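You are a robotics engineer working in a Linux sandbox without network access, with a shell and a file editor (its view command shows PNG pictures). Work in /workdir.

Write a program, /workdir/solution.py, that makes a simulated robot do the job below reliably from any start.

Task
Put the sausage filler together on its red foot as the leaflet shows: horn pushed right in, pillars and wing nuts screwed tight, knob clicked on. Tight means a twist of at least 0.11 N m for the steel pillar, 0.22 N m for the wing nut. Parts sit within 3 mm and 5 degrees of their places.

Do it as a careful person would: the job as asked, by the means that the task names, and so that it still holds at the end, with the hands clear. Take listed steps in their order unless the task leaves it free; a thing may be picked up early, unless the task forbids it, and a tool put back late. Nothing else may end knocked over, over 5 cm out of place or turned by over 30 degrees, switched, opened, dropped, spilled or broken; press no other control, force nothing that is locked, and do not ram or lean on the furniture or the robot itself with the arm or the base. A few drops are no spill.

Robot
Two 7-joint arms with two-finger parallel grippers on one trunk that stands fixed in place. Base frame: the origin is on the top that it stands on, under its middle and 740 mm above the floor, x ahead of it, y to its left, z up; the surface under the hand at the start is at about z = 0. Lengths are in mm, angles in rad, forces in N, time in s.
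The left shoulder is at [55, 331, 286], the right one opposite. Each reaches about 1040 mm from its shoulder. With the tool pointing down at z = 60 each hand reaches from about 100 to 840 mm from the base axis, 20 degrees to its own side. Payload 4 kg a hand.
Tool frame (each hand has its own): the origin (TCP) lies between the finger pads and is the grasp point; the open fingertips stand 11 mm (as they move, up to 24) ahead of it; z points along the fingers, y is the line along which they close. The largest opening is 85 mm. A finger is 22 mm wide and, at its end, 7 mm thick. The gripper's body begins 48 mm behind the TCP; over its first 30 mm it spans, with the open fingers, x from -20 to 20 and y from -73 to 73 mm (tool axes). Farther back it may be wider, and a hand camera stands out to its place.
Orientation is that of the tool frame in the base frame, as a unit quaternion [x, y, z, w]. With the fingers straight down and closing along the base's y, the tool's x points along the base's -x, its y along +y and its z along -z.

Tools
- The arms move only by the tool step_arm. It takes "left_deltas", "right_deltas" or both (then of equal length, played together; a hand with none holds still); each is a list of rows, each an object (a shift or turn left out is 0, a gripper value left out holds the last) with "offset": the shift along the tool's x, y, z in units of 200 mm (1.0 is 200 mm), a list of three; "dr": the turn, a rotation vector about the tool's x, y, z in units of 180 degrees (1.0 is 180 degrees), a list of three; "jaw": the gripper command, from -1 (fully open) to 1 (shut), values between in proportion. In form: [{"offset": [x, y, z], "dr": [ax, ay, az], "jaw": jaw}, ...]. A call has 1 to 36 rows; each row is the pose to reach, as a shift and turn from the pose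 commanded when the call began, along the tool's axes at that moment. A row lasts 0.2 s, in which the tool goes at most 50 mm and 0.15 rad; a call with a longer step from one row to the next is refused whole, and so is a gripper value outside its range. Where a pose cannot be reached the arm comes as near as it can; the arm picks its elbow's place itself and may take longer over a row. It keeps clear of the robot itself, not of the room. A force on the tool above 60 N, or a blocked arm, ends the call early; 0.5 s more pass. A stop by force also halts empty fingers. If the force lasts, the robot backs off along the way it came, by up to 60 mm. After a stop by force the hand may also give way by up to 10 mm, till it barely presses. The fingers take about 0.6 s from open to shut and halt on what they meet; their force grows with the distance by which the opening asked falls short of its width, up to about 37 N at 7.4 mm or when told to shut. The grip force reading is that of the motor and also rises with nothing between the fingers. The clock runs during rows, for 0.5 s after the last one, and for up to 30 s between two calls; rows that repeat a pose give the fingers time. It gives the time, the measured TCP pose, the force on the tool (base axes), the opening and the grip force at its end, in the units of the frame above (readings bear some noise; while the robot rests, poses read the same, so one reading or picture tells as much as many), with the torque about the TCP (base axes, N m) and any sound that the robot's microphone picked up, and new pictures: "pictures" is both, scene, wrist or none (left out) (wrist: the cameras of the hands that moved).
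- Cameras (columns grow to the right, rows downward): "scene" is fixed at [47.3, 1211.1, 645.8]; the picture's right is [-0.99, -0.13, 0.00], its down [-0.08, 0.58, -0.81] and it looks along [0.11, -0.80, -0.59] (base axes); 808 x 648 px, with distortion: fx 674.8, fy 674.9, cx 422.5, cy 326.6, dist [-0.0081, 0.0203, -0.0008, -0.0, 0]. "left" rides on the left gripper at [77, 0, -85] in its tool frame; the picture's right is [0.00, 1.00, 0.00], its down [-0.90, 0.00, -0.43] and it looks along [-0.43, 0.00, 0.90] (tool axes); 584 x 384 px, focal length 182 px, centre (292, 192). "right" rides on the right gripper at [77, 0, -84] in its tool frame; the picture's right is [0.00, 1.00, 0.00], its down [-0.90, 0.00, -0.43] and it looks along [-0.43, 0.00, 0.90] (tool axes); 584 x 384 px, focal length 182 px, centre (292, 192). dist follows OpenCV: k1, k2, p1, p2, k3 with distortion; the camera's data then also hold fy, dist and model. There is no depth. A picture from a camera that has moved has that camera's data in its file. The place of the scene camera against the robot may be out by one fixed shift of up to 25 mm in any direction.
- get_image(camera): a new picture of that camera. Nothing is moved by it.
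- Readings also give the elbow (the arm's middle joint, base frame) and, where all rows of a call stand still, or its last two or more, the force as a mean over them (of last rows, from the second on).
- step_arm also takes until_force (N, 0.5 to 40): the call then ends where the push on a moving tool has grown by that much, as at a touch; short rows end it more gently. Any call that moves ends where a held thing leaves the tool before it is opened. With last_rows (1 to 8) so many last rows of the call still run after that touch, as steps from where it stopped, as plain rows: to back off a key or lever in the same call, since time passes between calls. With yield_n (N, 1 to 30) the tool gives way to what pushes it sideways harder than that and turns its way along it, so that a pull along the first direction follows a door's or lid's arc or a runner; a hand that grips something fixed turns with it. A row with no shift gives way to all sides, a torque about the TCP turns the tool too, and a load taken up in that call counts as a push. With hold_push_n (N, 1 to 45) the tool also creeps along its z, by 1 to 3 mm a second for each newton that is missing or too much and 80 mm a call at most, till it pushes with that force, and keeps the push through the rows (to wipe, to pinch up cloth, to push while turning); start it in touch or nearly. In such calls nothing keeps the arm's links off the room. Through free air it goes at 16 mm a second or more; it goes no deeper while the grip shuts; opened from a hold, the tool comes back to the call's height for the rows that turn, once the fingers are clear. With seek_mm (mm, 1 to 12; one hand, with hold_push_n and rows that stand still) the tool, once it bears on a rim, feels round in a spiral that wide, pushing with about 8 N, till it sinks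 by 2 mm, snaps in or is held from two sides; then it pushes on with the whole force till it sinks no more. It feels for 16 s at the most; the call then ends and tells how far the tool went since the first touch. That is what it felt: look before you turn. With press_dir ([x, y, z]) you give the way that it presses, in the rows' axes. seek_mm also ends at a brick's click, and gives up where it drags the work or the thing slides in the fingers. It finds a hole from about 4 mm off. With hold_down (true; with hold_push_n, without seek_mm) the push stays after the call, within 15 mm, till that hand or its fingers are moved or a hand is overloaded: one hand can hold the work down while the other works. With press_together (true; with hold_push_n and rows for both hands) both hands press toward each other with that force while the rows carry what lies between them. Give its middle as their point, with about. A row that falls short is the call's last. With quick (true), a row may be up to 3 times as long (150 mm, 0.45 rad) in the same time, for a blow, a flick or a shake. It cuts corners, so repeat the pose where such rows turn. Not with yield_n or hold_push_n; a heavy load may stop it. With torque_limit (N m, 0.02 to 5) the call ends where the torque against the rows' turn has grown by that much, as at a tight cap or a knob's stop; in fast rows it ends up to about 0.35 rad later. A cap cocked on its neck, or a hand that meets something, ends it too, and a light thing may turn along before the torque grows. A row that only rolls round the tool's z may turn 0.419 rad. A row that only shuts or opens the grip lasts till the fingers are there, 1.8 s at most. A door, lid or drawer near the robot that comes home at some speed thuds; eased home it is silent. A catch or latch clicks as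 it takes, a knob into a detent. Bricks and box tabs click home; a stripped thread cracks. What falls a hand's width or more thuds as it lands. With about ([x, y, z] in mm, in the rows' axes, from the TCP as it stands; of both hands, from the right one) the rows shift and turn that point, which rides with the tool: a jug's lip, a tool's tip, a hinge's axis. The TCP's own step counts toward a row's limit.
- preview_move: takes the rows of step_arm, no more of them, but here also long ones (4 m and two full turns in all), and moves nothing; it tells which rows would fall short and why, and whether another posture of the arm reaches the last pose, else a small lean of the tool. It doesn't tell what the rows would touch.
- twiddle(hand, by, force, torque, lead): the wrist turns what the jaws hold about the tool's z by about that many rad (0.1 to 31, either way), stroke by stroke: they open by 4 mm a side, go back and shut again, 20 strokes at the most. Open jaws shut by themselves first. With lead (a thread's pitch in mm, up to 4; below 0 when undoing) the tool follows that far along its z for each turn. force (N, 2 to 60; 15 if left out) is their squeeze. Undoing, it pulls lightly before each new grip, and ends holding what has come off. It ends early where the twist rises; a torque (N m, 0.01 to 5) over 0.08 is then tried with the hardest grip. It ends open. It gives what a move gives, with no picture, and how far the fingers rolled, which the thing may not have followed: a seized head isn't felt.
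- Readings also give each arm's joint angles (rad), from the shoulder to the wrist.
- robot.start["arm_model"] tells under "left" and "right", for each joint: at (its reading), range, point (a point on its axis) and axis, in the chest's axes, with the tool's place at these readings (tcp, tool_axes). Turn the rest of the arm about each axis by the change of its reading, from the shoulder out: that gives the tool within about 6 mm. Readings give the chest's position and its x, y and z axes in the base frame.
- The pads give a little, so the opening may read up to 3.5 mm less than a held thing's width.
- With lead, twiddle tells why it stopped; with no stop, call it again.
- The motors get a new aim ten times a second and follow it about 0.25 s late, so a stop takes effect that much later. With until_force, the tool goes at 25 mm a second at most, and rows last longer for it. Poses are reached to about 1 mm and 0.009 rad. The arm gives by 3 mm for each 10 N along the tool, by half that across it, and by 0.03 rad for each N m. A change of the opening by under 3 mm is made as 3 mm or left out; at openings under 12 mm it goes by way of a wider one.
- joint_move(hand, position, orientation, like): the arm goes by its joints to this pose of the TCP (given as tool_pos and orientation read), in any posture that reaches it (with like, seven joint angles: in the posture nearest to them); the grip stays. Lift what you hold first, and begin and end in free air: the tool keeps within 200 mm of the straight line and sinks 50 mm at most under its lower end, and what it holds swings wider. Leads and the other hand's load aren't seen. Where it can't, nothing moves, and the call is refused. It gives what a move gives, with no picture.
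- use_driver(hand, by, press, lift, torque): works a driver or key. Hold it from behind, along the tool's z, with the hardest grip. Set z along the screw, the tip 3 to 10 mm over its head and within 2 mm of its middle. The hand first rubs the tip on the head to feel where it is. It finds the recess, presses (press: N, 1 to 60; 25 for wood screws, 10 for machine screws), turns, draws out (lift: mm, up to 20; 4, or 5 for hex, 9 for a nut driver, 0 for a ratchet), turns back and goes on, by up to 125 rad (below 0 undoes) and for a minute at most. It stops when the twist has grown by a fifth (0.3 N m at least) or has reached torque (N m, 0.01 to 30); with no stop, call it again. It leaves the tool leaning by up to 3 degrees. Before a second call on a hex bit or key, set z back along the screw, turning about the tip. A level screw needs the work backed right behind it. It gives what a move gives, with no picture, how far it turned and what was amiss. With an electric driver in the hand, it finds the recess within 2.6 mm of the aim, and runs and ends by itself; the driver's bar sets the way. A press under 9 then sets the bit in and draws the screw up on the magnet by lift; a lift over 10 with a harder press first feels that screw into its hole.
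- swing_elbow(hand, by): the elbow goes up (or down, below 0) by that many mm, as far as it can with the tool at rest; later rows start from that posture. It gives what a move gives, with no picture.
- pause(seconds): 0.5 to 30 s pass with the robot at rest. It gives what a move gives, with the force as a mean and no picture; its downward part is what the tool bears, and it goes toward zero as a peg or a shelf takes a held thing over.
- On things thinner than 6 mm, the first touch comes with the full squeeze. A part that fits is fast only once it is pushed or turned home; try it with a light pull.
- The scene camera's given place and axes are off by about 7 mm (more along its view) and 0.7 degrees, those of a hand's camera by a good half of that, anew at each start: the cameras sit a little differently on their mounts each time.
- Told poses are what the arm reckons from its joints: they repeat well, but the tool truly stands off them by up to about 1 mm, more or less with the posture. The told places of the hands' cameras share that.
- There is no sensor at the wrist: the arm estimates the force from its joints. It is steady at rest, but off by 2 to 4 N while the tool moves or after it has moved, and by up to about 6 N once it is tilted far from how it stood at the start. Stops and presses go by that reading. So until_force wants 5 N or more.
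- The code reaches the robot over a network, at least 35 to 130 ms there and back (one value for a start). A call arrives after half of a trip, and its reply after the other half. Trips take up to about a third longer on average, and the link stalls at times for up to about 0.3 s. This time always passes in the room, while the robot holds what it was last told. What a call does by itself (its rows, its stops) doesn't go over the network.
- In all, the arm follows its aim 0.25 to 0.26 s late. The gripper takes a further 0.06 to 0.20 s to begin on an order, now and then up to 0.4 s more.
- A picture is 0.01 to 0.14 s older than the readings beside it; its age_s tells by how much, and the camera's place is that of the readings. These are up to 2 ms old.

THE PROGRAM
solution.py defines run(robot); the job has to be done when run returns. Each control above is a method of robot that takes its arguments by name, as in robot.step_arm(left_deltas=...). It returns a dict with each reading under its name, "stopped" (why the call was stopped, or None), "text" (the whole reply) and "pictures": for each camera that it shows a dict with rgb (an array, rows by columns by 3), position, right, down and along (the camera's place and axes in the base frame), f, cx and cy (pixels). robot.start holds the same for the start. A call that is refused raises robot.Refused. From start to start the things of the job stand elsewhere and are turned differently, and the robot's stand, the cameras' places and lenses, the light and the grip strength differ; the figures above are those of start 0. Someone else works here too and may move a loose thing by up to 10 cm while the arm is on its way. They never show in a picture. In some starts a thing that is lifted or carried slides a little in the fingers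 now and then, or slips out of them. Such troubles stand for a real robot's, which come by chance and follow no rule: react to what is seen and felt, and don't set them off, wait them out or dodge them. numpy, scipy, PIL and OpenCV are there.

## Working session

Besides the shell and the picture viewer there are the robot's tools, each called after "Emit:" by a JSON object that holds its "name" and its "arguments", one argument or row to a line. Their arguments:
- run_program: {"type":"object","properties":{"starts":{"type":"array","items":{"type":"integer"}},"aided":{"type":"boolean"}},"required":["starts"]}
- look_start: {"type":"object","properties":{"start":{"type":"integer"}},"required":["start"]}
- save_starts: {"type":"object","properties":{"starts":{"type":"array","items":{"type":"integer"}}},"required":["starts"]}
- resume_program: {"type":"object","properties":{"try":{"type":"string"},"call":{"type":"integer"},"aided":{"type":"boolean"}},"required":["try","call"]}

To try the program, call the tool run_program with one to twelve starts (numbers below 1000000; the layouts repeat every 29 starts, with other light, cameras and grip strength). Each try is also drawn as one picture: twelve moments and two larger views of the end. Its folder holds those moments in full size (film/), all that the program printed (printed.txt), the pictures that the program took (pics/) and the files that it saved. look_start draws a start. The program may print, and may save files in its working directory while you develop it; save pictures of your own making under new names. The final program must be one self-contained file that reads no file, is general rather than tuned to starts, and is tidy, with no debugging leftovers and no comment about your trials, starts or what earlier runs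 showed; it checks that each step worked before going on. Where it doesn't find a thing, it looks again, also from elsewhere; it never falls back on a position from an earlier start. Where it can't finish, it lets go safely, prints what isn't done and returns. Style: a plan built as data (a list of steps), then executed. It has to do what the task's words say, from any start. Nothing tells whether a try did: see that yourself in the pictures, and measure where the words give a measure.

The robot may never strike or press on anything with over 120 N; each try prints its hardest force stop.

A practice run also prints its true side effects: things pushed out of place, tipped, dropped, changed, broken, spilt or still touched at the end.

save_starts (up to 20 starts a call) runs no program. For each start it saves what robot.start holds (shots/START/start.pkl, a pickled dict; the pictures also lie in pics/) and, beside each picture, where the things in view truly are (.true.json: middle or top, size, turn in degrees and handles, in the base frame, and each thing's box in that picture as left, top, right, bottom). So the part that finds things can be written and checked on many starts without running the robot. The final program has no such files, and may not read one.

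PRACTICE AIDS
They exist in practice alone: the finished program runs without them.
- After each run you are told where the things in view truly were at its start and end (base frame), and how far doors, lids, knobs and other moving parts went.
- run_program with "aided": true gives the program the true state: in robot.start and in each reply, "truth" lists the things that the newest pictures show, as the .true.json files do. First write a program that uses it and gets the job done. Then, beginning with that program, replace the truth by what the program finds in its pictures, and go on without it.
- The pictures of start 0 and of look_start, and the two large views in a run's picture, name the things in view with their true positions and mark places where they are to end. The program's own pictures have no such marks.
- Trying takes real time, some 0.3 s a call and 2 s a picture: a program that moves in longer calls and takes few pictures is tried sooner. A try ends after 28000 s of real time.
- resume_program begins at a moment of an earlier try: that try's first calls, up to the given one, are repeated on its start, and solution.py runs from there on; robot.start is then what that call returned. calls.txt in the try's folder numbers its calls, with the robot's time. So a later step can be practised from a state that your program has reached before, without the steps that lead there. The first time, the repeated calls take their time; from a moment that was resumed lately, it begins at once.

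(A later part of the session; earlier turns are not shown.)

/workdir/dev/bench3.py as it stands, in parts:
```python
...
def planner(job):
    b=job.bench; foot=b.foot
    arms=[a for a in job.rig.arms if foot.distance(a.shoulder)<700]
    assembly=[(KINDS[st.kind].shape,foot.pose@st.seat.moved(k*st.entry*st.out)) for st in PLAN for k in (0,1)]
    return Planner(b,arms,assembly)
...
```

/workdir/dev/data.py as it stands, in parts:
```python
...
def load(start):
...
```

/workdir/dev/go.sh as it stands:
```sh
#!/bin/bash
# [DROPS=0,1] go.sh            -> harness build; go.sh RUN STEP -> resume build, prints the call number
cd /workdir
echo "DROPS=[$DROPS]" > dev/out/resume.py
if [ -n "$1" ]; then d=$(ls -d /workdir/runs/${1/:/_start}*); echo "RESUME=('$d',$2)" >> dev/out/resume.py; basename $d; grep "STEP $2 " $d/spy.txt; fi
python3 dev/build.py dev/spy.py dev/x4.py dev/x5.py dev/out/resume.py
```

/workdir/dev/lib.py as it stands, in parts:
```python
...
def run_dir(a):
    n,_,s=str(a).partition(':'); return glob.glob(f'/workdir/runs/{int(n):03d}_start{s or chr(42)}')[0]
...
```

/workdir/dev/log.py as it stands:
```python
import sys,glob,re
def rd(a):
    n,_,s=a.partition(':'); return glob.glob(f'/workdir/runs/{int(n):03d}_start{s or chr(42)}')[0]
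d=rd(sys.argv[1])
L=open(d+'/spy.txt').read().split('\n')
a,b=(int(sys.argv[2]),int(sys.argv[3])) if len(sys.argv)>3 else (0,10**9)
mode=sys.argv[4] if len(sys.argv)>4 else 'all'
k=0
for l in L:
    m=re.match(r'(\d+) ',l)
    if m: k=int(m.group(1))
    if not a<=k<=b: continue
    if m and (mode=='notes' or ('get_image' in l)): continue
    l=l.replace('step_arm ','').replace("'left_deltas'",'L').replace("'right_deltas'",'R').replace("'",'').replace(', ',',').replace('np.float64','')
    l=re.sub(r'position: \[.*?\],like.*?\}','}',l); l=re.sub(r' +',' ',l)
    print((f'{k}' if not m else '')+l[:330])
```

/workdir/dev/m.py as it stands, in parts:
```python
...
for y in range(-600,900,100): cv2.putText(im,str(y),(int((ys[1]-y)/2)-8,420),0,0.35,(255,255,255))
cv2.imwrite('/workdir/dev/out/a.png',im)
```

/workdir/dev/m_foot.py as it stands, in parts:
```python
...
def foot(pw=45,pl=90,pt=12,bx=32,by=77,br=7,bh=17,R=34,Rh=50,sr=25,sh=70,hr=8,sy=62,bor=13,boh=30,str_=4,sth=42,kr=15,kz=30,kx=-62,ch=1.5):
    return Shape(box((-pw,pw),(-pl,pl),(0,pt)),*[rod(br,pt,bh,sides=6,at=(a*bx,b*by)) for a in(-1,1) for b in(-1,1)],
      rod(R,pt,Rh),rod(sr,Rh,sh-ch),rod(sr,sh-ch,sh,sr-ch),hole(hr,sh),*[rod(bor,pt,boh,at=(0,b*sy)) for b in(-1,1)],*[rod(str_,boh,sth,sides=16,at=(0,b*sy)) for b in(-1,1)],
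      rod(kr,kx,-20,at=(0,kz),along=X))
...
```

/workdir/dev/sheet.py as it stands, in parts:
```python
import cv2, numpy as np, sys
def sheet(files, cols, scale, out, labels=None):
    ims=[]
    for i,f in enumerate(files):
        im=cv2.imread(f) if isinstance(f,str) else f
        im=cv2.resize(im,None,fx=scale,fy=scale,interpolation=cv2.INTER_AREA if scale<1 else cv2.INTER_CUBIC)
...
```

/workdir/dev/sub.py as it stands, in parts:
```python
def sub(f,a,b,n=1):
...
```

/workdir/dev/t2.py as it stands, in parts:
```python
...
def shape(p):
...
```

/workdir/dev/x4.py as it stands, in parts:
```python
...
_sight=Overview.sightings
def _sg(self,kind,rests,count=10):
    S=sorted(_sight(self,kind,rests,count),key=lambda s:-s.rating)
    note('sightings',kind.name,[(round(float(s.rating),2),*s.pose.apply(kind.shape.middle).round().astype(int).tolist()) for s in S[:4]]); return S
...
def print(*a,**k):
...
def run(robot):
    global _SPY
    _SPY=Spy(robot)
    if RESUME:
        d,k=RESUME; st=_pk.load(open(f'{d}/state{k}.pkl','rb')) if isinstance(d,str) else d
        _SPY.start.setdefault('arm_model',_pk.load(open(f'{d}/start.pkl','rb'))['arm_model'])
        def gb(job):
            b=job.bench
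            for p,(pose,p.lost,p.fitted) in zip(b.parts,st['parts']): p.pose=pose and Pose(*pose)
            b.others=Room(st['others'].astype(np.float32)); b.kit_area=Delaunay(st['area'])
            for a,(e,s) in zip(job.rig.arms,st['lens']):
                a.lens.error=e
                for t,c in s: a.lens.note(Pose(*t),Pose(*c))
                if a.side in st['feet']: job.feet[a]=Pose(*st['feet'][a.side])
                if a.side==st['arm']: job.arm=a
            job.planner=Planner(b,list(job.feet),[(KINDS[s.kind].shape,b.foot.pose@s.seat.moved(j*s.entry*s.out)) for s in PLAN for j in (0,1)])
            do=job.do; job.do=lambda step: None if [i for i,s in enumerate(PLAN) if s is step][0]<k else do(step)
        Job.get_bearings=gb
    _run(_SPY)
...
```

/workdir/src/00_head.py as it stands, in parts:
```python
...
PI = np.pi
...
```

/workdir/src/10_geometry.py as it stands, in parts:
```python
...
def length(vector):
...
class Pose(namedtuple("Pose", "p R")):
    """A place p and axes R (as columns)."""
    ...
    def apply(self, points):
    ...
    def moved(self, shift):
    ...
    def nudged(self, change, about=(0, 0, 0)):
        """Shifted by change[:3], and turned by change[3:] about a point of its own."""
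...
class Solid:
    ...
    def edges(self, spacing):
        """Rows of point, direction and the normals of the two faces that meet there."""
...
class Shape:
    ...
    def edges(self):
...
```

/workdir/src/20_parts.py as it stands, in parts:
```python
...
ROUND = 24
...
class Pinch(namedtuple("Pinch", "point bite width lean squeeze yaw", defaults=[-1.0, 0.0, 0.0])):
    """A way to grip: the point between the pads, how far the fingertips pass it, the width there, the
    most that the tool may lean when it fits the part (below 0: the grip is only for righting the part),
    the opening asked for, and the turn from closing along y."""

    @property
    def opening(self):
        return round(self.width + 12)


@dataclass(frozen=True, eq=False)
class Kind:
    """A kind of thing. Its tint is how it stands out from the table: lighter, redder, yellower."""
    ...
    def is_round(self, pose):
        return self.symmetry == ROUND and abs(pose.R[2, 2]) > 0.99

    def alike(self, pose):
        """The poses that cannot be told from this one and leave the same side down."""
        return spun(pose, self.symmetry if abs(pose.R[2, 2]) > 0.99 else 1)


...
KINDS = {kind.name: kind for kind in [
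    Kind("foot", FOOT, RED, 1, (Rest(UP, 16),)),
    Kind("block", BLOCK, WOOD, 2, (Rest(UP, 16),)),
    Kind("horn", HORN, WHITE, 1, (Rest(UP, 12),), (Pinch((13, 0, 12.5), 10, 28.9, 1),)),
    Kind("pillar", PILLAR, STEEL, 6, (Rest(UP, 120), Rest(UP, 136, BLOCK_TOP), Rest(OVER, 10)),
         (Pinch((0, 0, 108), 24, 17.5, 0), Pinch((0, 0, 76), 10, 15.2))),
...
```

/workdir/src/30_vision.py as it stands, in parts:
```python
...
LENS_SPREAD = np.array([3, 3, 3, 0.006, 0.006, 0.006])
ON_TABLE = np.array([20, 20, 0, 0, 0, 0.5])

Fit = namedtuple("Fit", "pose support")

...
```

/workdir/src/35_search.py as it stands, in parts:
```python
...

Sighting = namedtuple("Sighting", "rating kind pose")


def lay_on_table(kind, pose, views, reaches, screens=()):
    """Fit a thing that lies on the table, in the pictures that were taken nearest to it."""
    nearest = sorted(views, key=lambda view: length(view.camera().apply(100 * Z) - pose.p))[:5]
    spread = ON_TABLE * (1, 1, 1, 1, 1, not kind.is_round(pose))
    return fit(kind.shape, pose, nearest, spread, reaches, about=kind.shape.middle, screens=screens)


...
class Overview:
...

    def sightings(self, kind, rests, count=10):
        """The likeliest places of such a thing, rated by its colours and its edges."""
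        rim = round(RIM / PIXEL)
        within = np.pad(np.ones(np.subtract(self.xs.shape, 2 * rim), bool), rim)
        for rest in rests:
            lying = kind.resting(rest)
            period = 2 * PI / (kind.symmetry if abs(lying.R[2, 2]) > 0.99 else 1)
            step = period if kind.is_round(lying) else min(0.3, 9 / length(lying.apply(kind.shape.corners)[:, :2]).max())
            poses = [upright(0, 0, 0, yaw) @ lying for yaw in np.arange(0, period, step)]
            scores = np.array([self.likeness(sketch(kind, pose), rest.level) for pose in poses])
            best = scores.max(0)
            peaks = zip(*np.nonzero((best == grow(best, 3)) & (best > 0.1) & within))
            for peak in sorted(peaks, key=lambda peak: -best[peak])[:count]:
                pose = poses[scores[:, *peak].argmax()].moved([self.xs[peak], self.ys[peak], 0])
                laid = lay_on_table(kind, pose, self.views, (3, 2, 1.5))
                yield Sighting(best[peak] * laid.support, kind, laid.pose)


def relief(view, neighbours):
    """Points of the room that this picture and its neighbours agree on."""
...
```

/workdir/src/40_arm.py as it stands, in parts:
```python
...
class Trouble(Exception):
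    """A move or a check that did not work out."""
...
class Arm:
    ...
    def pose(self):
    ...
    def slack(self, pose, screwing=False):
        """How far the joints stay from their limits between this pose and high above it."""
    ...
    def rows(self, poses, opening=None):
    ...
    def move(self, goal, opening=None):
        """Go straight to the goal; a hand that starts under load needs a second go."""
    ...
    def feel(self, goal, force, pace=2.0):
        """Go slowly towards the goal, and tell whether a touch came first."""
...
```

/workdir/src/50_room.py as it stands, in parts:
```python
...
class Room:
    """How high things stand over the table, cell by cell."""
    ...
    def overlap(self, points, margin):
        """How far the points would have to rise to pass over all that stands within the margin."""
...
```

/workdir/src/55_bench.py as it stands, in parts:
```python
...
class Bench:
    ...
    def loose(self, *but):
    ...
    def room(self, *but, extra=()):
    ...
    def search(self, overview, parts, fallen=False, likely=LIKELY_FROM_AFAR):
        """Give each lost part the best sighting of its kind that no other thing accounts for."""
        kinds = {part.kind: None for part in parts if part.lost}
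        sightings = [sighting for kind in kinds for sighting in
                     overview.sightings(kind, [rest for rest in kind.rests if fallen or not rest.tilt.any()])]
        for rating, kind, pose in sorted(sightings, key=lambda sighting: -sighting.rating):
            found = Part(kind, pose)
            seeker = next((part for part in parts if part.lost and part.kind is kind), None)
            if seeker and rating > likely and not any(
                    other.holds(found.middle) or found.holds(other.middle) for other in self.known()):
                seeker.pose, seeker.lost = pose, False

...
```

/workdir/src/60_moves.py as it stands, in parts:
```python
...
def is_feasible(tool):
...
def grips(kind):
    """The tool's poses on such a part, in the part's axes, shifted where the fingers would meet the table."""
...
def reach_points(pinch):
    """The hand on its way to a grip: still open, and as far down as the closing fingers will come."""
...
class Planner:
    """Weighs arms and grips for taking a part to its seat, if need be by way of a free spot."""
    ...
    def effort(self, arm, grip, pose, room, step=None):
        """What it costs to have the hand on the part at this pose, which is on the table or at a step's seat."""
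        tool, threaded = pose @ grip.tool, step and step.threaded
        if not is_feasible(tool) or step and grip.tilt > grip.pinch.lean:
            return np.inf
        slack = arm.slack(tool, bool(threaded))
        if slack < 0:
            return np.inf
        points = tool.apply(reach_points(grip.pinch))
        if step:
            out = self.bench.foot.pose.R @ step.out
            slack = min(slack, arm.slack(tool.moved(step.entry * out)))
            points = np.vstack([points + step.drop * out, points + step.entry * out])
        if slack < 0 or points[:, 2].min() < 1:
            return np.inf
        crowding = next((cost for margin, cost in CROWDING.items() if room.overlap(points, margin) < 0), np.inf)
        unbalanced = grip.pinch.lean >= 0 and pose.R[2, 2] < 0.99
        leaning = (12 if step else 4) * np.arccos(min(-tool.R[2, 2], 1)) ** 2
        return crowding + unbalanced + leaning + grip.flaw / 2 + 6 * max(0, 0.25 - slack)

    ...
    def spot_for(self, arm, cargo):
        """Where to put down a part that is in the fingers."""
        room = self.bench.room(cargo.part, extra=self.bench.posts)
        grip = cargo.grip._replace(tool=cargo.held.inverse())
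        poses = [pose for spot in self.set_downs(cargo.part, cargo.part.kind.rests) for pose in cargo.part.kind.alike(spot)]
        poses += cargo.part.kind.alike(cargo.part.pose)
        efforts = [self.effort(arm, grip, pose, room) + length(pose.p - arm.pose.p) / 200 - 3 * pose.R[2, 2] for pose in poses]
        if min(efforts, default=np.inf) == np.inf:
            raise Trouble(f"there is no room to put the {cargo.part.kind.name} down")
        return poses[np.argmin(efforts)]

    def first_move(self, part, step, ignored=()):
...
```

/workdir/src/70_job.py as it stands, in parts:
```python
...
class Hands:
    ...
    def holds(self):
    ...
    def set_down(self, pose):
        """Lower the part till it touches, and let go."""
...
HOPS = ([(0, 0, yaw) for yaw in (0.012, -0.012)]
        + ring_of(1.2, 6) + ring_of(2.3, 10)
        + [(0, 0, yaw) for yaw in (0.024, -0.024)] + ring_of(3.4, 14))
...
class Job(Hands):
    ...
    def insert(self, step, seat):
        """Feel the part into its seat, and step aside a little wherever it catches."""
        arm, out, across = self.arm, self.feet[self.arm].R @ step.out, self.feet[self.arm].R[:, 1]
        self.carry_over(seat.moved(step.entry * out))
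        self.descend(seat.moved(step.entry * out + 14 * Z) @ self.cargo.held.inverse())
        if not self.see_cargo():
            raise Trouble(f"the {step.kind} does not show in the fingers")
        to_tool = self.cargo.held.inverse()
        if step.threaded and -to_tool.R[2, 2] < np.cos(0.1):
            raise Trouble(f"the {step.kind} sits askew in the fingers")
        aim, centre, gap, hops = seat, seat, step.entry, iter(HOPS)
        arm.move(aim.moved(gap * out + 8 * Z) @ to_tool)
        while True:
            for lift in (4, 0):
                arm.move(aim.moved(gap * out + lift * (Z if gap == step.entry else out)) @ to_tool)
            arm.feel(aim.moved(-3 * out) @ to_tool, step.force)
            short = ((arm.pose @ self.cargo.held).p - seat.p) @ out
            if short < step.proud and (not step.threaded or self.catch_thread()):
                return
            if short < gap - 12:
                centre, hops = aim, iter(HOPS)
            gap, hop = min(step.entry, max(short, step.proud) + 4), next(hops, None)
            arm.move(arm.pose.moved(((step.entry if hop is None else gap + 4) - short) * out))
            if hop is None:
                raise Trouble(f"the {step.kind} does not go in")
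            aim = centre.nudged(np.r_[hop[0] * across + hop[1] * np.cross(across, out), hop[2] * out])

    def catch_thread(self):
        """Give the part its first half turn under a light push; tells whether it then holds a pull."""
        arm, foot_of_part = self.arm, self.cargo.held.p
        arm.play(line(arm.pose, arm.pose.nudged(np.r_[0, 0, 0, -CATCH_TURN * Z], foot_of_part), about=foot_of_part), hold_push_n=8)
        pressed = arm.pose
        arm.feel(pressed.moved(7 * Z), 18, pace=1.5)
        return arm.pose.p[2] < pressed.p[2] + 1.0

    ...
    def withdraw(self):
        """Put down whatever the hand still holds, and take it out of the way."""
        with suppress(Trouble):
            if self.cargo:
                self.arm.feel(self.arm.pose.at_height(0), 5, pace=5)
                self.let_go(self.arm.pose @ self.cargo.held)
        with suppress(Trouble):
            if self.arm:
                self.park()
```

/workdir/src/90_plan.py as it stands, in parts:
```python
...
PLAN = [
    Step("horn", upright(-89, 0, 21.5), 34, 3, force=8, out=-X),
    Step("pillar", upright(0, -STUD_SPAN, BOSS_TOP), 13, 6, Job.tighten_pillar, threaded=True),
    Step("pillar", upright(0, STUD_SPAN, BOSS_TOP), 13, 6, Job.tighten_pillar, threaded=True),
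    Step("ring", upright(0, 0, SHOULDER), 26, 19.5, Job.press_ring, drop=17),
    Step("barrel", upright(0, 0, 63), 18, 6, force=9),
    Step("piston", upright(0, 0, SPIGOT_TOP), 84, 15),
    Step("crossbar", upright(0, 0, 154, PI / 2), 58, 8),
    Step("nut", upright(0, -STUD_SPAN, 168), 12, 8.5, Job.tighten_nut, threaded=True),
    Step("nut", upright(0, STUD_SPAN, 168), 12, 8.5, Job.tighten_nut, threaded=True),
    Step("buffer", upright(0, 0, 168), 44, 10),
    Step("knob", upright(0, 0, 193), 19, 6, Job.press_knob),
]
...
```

```bash
cd /workdir/dev && cat > p.py <<'EOF'
from sub import sub
a=open('/workdir/src/70_job.py').read()
i,j=a.index('        aim, centre, gap, hops = seat'),a.index('    def catch_thread')
a=a[:i]+'''        aim, centre, gap, hops, rim = seat, seat, step.entry, iter(HOPS), 0
        for lift in (8, 4):
            arm.move(aim.moved(gap * out + lift * Z) @ to_tool)
        while True:
            arm.move(aim.moved(gap * out) @ to_tool)
            arm.feel(aim.moved(-3 * out) @ to_tool, step.force)
            short = ((arm.pose @ self.cargo.held).p - seat.p) @ out
            rim = max(rim, short)
            if short < max(step.proud, rim - 2.5) and self.catch_thread() if step.threaded else short < step.proud:
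                return
            if short < gap - 15:
                centre, hops, rim = aim, iter(HOPS), short
            gap, hop = max(rim, step.proud) + 4, next(hops, None)
            arm.move(arm.pose.moved(((step.entry if hop is None else gap) + 4 - short) * out))
            if hop is None:
                raise Trouble(f"the {step.kind} does not go in")
            aim = centre.nudged(np.r_[hop[0] * across + hop[1] * np.cross(across, out), hop[2] * out])
            arm.move(aim.moved((gap + 4) * out) @ to_tool)

'''+a[j:]
open('/workdir/src/70_job.py','w').write(a)
sub('src/70_job.py','''        with suppress(Trouble):
            if self.cargo:
                self.arm.feel''','''        with suppress(Trouble):
            if self.holds():
                self.set_down(self.planner.spot_for(self.arm, self.cargo))
        with suppress(Trouble):
            if self.holds():
                self.arm.feel''')
for old,new in (('BOSS_TOP), 13, 6','BOSS_TOP), 15, 6'),('SHOULDER), 26,','SHOULDER), 27,'),('63), 18,','63), 20,'),('SPIGOT_TOP), 84','SPIGOT_TOP), 86'),('PI / 2), 58','PI / 2), 60'),('168), 12, 8.5','168), 14, 12'),('168), 44','168), 46'),('193), 19','193), 21')):
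    sub('src/90_plan.py',old,new,0)
sub('src/60_moves.py','''        poses += cargo.part.kind.alike(cargo.part.pose)
        efforts = [self.effort(arm, grip, pose, room) + length(pose.p - arm.pose.p) / 200 - 3 * pose.R[2, 2] for pose in poses]
''','''        efforts = [self.effort(arm, grip, pose, room) + length(pose.p - arm.pose.p) / 200 - 3 * pose.R[2, 2] for pose in poses]
        if min(efforts, default=np.inf) == np.inf:
            poses = cargo.part.kind.alike(cargo.part.pose)
            efforts = [self.effort(arm, grip, pose, room) for pose in poses]
''')
sub('src/60_moves.py','''        if min(efforts, default=np.inf) == np.inf:
            raise Trouble(f"there is no room to put''','''        if min(efforts) == np.inf:
            raise Trouble(f"there is no room to put''')
# askew rests
sub('src/10_geometry.py','''    @property
    def yaw(self):''','''    @property
    def stands(self):
        """Whether its z is more or less plumb."""
        return abs(self.R[2, 2]) > 0.8

    @property
    def yaw(self):''')
sub('src/20_parts.py','self.symmetry == ROUND and abs(pose.R[2, 2]) > 0.99','self.symmetry == ROUND and pose.stands')
sub('src/20_parts.py','self.symmetry if abs(pose.R[2, 2]) > 0.99 else 1','self.symmetry if pose.stands else 1')
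sub('src/60_moves.py','grip.pinch.lean >= 0 and pose.R[2, 2] < 0.99','grip.pinch.lean >= 0 and not pose.stands')
sub('src/35_search.py','period = 2 * PI / (kind.symmetry if abs(lying.R[2, 2]) > 0.99 else 1)','period = 2 * PI / len(kind.alike(lying))')
sub('src/30_vision.py','ON_TABLE = np.array([20, 20, 0, 0, 0, 0.5])\n','ON_TABLE = np.array([20, 20, 0, 0, 0, 0.5])\nASKEW = np.array([20, 20, 5, 0.1, 0.1, 0.5])\n')
sub('src/35_search.py','''Sighting = namedtuple("Sighting", "rating kind pose")


def lay_on_table(kind, pose, views, reaches, screens=()):''','''Sighting = namedtuple("Sighting", "rating kind pose")


def lay_on_table(kind, pose, views, reaches, screens=(), spread=ON_TABLE):''')
sub('src/35_search.py','spread = ON_TABLE * (1, 1, 1, 1, 1, not kind.is_round(pose))','spread = spread * (1, 1, 1, 1, 1, not kind.is_round(pose))')
sub('src/35_search.py','''    def sightings(self, kind, rests, count=10):
        """The likeliest places of such a thing, rated by its colours and its edges."""''','''    def sightings(self, kind, rests, props=None, count=10):
        """The likeliest places of such a thing, rated by its colours and its edges; on props it may lie askew."""''')
sub('src/35_search.py','''                laid = lay_on_table(kind, pose, self.views, (3, 2, 1.5))
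''','''                laid = lay_on_table(kind, pose, self.views, (3, 2, 1.5))
                if props and best[peak] > 0.3 and props.overlap(laid.pose.apply(kind.shape.edges[:, :3]), 0) > 2:
                    laid = max((lay_on_table(kind, pose.moved(z * Z), self.views, (4, 3, 2, 1.5, 1.5), spread=ASKEW)
                                for z in (0, 6, 12, 18)), key=lambda found: found.support)
''')
sub('src/55_bench.py','''        sightings = [sighting for kind in kinds for sighting in
                     overview.sightings(kind, [rest for rest in kind.rests if fallen or not rest.tilt.any()])]
''','''        sightings = [sighting for kind in kinds for sighting in overview.sightings(
            kind, [rest for rest in kind.rests if fallen or not rest.tilt.any()], fallen and self.room())]
''')
sub('dev/x4.py','''def _sg(self,kind,rests,count=10):
    S=sorted(_sight(self,kind,rests,count)''','''def _sg(self,kind,*a):
    S=sorted(_sight(self,kind,*a)''')
EOF
python3 p.py; cd ..; DROPS=0,1,2,3,4,5,6,7,8,9,10 dev/go.sh
```

```text
(no output)
```

Emit:
{"name": "run_program", "arguments": {
  "starts": [71,72],
  "aided": true
}}

```text
start 71: the program ran to its end; ended at 969 s after 298 calls; force stops 0; side effects: none; picture: runs/044_start71/film.png
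truly, at the start (base frame, mm): orange seal ring middle [307.0, -383.0, 4.0], turned -164.0 degrees; steel barrel middle [289.0, -285.0, 45.0], turned -125.0 degrees; white piston middle [150.0, -165.0, 66.0], turned -71.0 degrees; red crossbar middle [159.0, 56.0, 7.0], turned 108.0 degrees; rubber buffer middle [223.0, -129.0, 7.0], turned -128.0 degrees; white filling horn middle [319.0, 108.0, 13.0], turned -100.0 degrees; steel pillar middle [278.0, 35.0, 88.0], turned -91.0 degrees; steel pillar middle [338.0, 33.0, 88.0], turned -91.0 degrees; wing nut middle [306.0, 169.0, 11.0], turned -39.0 degrees; wing nut middle [445.0, 104.0, 11.0], turned -83.0 degrees; wooden push knob middle [370.0, -284.0, 17.0], turned 9.0 degrees; green resistor block middle [364.0, -496.0, 11.0], turned -87.0 degrees; sausage filler leaflet middle [572.0, -209.0, 133.0], turned -90.0 degrees; blue link middle [302.0, -497.0, 8.0], turned -87.0 degrees; blue link middle [357.0, -580.0, 8.0], turned -94.0 degrees; blue link middle [295.0, -577.0, 8.0], turned -89.0 degrees
truly, at the end (base frame, mm): orange seal ring middle [307.0, -383.0, 4.0], turned -164.0 degrees; steel barrel middle [289.0, -285.0, 45.0], turned -125.0 degrees; white piston middle [150.0, -165.0, 66.0], turned -71.0 degrees; red crossbar middle [156.0, 61.0, 7.0], turned 108.0 degrees; white filling horn middle [220.0, -130.0, 32.0], turned -92.0 degrees; steel pillar middle [310.0, -192.0, 102.0], turned -90.0 degrees; steel pillar middle [254.0, -28.0, 9.0], turned 102.0 degrees; wing nut middle [306.0, 169.0, 11.0], turned -39.0 degrees; wing nut middle [445.0, 104.0, 11.0], turned -83.0 degrees; wooden push knob middle [370.0, -284.0, 17.0], turned 9.0 degrees; biltong box leaflet middle [202.0,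 715.0, 133.0], turned 90.0 degrees; blue link middle [295.0, -577.0, 8.0], turned -89.0 degrees; blue link middle [357.0, -580.0, 8.0], turned -94.0 degrees; blue link middle [235.0, -580.0, 8.0], turned -87.0 degrees; circuit leaflet middle [568.0, -780.0, 133.0], turned -90.0 degrees; blue link middle [302.0, -497.0, 8.0], turned -87.0 degrees
horn: test drop
horn: done
pillar: test drop
pillar: the part slipped out of the fingers
pillar: done
pillar: there is no room to move the pillar
pillar: there is no room to move the pillar
pillar: there is no room to move the pillar
pillar: there is no room to move the pillar
pillar: there is no room to move the pillar
pillar: there is no room to move the pillar
pillar: there is no room to move the pillar
pillar: there is no room to move the pillar
Stopped, as the pillar could not be fitted. Not done: pillar, ring, barrel, piston, crossbar, nut, nut, buffer, knob.

start 72: the program ran to its end; ended at 909 s after 277 calls; force stops 0; side effects: none; picture: runs/044_start72/film.png
truly, at the start (base frame, mm): orange seal ring middle [181.0, -77.0, 4.0], turned 140.0 degrees; steel barrel middle [395.0, -80.0, 45.0], turned -117.0 degrees; white piston middle [241.0, -285.0, 66.0], turned 58.0 degrees; red crossbar middle [93.0, 178.0, 7.0], turned 124.0 degrees; rubber buffer middle [414.0, -318.0, 7.0], turned 35.0 degrees; white filling horn middle [393.0, -3.0, 13.0], turned -92.0 degrees; steel pillar middle [175.0, 35.0, 88.0], turned -94.0 degrees; steel pillar middle [234.0, 30.0, 88.0], turned -94.0 degrees; wing nut middle [304.0, 193.0, 11.0], turned 146.0 degrees; wing nut middle [515.0, 129.0, 11.0], turned 168.0 degrees; wooden push knob middle [314.0, -395.0, 17.0], turned -68.0 degrees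; sausage filler leaflet middle [570.0, -143.0, 133.0], turned -91.0 degrees; green resistor block middle [364.0, -496.0, 11.0], turned -87.0 degrees; blue link middle [302.0, -497.0, 8.0], turned -87.0 degrees; blue link middle [357.0, -580.0, 8.0], turned -94.0 degrees; blue link middle [295.0, -577.0, 8.0], turned -89.0 degrees
truly, at the end (base frame, mm): orange seal ring middle [165.0, -108.0, 4.0], turned 155.0 degrees; steel barrel middle [390.0, 109.0, 45.0], turned -117.0 degrees; white piston middle [241.0, -285.0, 66.0], turned 58.0 degrees; red crossbar middle [93.0, 178.0, 7.0], turned 124.0 degrees; rubber buffer middle [414.0, -318.0, 7.0], turned 35.0 degrees; white filling horn middle [220.0, -130.0, 32.0], turned -90.0 degrees; steel pillar middle [310.0, -192.0, 102.0], turned 46.0 degrees; steel pillar middle [123.0, 0.0, 9.0], turned 84.0 degrees; wing nut middle [304.0, 193.0, 11.0], turned 146.0 degrees; wing nut middle [515.0, 129.0, 11.0], turned 168.0 degrees; wooden push knob middle [314.0, -395.0, 17.0], turned -68.0 degrees; biltong box leaflet middle [201.0, 715.0, 133.0], turned 90.0 degrees; blue link middle [295.0, -577.0, 8.0], turned -89.0 degrees; blue link middle [357.0, -580.0, 8.0], turned -94.0 degrees; blue link middle [235.0, -580.0, 8.0], turned -87.0 degrees; circuit leaflet middle [569.0, -780.0, 133.0], turned -90.0 degrees
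horn: test drop
horn: done
pillar: test drop
pillar: done
pillar: there is no room to move the pillar
pillar: there is no room to move the pillar
pillar: there is no room to move the pillar
pillar: there is no room to move the pillar
pillar: there is no room to move the pillar
pillar: there is no room to move the pillar
pillar: there is no room to move the pillar
pillar: there is no room to move the pillar
Stopped, as the pillar could not be fitted. Not done: pillar, ring, barrel, piston, crossbar, nut, nut, buffer, knob.
```

```bash
cd /workdir/dev && cat > st.py <<'EOF'
from lib import *
class _R:
    Refused=KeyError
def job_at(run,k):
    d=run_dir(run); r=_R(); r.start=pickle.load(open(d+'/start.pkl','rb')); job=Job(r,PLAN); b=job.bench; st=pickle.load(open(f'{d}/state{k}.pkl','rb'))
    for p,(pose,p.lost,p.fitted) in zip(b.parts,st['parts']): p.pose=pose and Pose(*pose)
    b.others=Room(st['others'].astype(np.float32)); b.kit_area=Delaunay(st['area'])
    for a in job.rig.arms:
        if a.side in st['feet']: job.feet[a]=Pose(*st['feet'][a.side])
    job.planner=Planner(b,list(job.feet),[(KINDS[s.kind].shape,b.foot.pose@s.seat.moved(j*s.entry*s.out)) for s in PLAN for j in (0,1)])
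    return job
def mapimg(job,xs=(-50,620),half=450,z=1):
    R=job.bench.room(extra=job.bench.posts).heights; y=int(job.bench.foot.pose.p[1]); ys=(y-half,y+half)
    h=R[int((xs[0]+300)/2):int((xs[1]+300)/2),int((ys[0]+1300)/2):int((ys[1]+1300)/2)][::-1,::-1]
    im=cv2.applyColorMap(np.clip(h*1.2+20,0,255).astype(np.uint8),cv2.COLORMAP_JET); im[h<0]=40
    for x in range(0,750,100): cv2.putText(im,str(x),(0,int((xs[1]-x)/2)),0,0.35,(255,255,255))
    for y in range(-900,1000,100): cv2.putText(im,str(y),(int((ys[1]-y)/2)-8,12),0,0.35,(255,255,255))
    return im
def why(job,part):
    pl=job.planner; room=job.bench.room(part,extra=job.bench.posts); rows=[]
    for arm,g in product(pl.arms,grips(part.kind)):
        for pose in part.kind.alike(part.pose):
            t=pose@g.tool
            if is_feasible(t):
                pts=t.apply(reach_points(g.pinch))
                if pts[:,2].min()>1: rows.append((arm.side[0],part.kind.pinches.index(g.pinch),round(np.degrees(g.tilt)),round(arm.slack(t),2),round(room.overlap(pts,2)),round(pl.effort(arm,g,pose,room),1)))
    return rows
EOF
python3 - <<'EOF'
from st import *
ims=[]
for run in ('44:71','44:72'):
    job=job_at(run,2); ims.append(mapimg(job))
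    for p in job.bench.loose():
        if p.kind.name=='pillar':
            print(run,p.middle,p.pose.R[:,2],p.pose.R[:,1]); print(np.array(why(job,p),object).tolist().__repr__().replace('np.float64','').replace('np.float32',''))
cv2.imwrite('out/a.png',np.hstack(ims))
EOF
cd ..; for r in 44:71 44:72; do python3 dev/log.py $r 85 2000 notes | grep -e DROP -e '# search' -e '> take' -e LOST -e sightings | tail -n +24 | cut -c1-190|head -24; done
```

```text
44:71 [253.6  -26.46   9.9 ] [-0.98 -0.21  0.  ] [ 0.21 -0.98  0.  ]
[['l', 0, 135, (0.25), 2, (inf)], ['l', 0, 120, (0.39), -30, (3.2)], ['l', 0, 105, (0.44), -47, (2.4)], ['l', 0, 90, (0.26), -46, (2.1)], ['l', 0, 75, (0.17), -26, (2.8)], ['l', 0, 60, (-0.02), 177, inf], ['l', 0, 45, (-0.18), 222, inf], ['l', 0, 30, (-0.29), 227, inf], ['l', 0, 45, (-0.18), 222, inf], ['l', 0, 60, (-0.02), 177, inf], ['l', 0, 75, (0.17), -26, (2.8)], ['l', 0, 90, (0.26), -46, (2.1)], ['l', 0, 105, (0.44), -47, (2.4)], ['l', 0, 120, (0.31), -30, (3.2)], ['l', 0, 135, (0.18), -16, (5.1)], ['l', 0, 150, (0.11), 33, (inf)], ['l', 1, 135, (0.19), 2, (inf)], ['l', 1, 120, (0.35), 1, (inf)], ['l', 1, 105, (0.48), 7, (inf)], ['l', 1, 90, (0.27), 7, (inf)], ['l', 1, 75, (0.26), 2, (inf)], ['l', 1, 60, (0.06), 124, (inf)], ['l', 1, 45, (-0.11), 232, inf], ['l', 1, 30, (-0.23), 279, inf], ['l', 1, 45, (-0.11), 232, inf], ['l', 1, 60, (0.06), 124, (inf)], ['l', 1, 75, (0.26), 2, (inf)], ['l', 1, 90, (0.27), 7, (inf)], ['l', 1, 105, (0.48), 7, (inf)], ['l', 1, 120, (0.31), 1, (inf)], ['l', 1, 135, (0.19), 2, (inf)], ['l', 1, 150, (0.05), 52, (inf)], ['r', 0, 135, (0.06), 2, (inf)], ['r', 0, 120, (0.25), -30, (3.3)], ['r', 0, 105, (0.43), -47, (2.4)], ['r', 0, 90, (0.12), -46, (2.8)], ['r', 0, 75, (0.04), -26, (3.6)], ['r', 0, 60, (-0.21), 177, inf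], ['r', 0, 45, (-0.28), 222, inf], ['r', 0, 30, (-0.48), 227, inf], ['r', 0, 45, (-0.28), 222, inf], ['r', 0, 60, (-0.02), 177, inf], ['r', 0, 75, (0.04), -26, (3.6)], ['r', 0, 90, (0.12), -46, (2.8)], ['r', 0, 105, (0.22), -47, (2.5)], ['r', 0, 120, (0.09), -30, (4.2)], ['r', 0, 135, (0.03), -16, (6.0)], ['r', 0, 150, (-0.12), 33, inf], ['r', 1, 135, (-0.0), 2, inf], ['r', 1, 120, (0.2), 1, (inf)], ['r', 1, 105, (0.42), 7, (inf)], ['r', 1, 90, (0.17), 7, (inf)], ['r', 1, 75, (0.03), 2, (inf)], ['r', 1, 60, (-0.22), 124, inf], ['r', 1, 45, (-0.16), 232, inf], ['r', 1, 30, (-0.36), 279, inf], ['r', 1, 45, (-0.16), 232, inf], ['r', 1, 60, (0.02), 124, (inf)], ['r', 1, 75, (0.03), 2, (inf)], ['r', 1, 90, (0.17), 7, (inf)], ['r', 1, 105, (0.21), 7, (inf)], ['r', 1, 120, (0.09), 1, (inf)], ['r', 1, 135, (-0.0), 2, inf], ['r', 1, 150, (-0.19), 52, inf]]
44:72 [145.13  -2.53   8.71] [ 0.99 -0.1   0.01] [0.1  0.99 0.09]
[]
100 # DROP buffer [ 231.91 -125.31 176.71]
112 # sightings buffer [(0.18,335,29,23),(0.14,498,-272,17),(0.14,335,36,6),(0.13,240,33,27)]
112 # search buffer LOST
112 # > take horn right tilt 15 fits False [318.82 108.43 0.14]->[420. -79.43 0.14]
132 # > take horn left tilt 0 fits True [420. -79.43 0.14]->[ 221.11 -128.97 21.5 ]
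159 # > take pillar left tilt 0 fits True [339. 33.18 16. ]->[ 309.78 -191.43 30. ]
169 # DROP pillar [338.33 33.1 41.52]
181 # sightings pillar [(0.42,254,-26,10),(0.36,278,36,88),(0.33,278,36,89),(0.32,275,-22,10)]
181 # sightings buffer [(0.27,559,-190,25),(0.23,530,-177,8),(0.18,293,-2,9),(0.16,543,-188,7)]
181 # search pillar (array([254.,-26., 10.]),err [0.33 1.7 0.9 ] yaw -167.8/102.0 tilt 90.0/90 z0 [-5.0,23.0])
181 # search buffer (array([ 559.,-190., 25.]),err [ 272.29 -538.1 18.34] yaw 48.3/86.0 tilt 101.3/180 z0 [0.0,14.0])
181 # > take pillar left tilt 0 fits True [278.13 35.77 16. ]->[ 309.78 -191.43 30. ]
201 # sightings pillar [(0.51,254,-27,8),(0.33,275,-22,8),(0.31,278,36,88),(0.31,278,36,88)]
201 # search pillar (array([278., 36., 88.]),err [0.5 0.13 0.38] yaw 0.1/-91.0 tilt 0.2/0 z0 [16.0,161.0])
201 # > take pillar left tilt 0 fits True [277.7 36.27 16.18]->[ 309.78 -191.43 30. ]
103 # DROP barrel [395.45 -79.47 15.88]
116 # sightings barrel [(0.56,394,-82,45),(0.17,222,30,25),(0.14,195,-294,63),(0.11,501,-141,34)]
116 # search barrel (array([394.,-82., 45.]),err [0.16 0.28 0. ] yaw -0.0/-118.0 tilt 0.0/0 z0 [0.0,90.0])
116 # > take barrel right tilt 0 fits False [394.16 -81.72 0. ]->[390. 110.19 0. ]
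131 # > take horn left tilt 0 fits True [392.89 -2.69 0.14]->[ 221.62 -129.71 21.5 ]
159 # > take pillar left tilt 0 fits True [234.73 30.98 16. ]->[ 310.55 -191.81 30. ]
170 # DROP pillar [254.73 -27.66 177.5 ]
182 # confirm ring n=4 LOST err [15.92 31.37 0. ] yaw -0.0/155.0 tilt 0.0/0 z0 [0.0,8.0]
182 # sightings pillar [(0.36,145,-3,9),(0.23,175,36,88),(0.22,175,36,88),(0.15,484,-48,7)]
182 # sightings ring [(0.15,166,-108,4),(0.03,163,39,4),(0.02,133,44,4),(0.02,84,-44,4)]
182 # search pillar (array([145., -3., 9.]),err [22.13 -2.53 -0.29] yaw -5.7/84.0 tilt 89.4/90 z0 [-5.0,23.0])
182 # search ring LOST
182 # > take pillar left tilt 0 fits True [175.09 35.57 16. ]->[ 310.55 -191.81 30. ]
220 # sightings ring [(0.13,166,-108,4),(0.05,315,-415,4),(0.03,305,-410,4),(0.03,84,-44,4)]
220 # search ring LOST
229 # sightings ring [(0.12,167,-108,4),(0.02,124,-43,4),(0.02,434,-277,4),(0.02,181,-171,4)]
229 # search ring LOST
238 # sightings ring [(0.12,167,-108,4),(0.03,166,39,4),(0.02,124,-45,4),(0.02,434,-278,4)]
238 # search ring LOST
247 # sightings ring [(0.12,167,-108,4),(0.03,166,39,4),(0.02,124,-45,4),(0.02,182,-171,4)]
247 # search ring LOST
256 # sightings ring [(0.12,167,-108,4),(0.03,166,39,4),(0.02,434,-280,4),(0.02,124,-44,4)]
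256 # search ring LOST
265 # sightings ring [(0.13,167,-108,4),(0.03,173,-53,4),(0.02,124,-44,4),(0.02,433,-277,4)]
```

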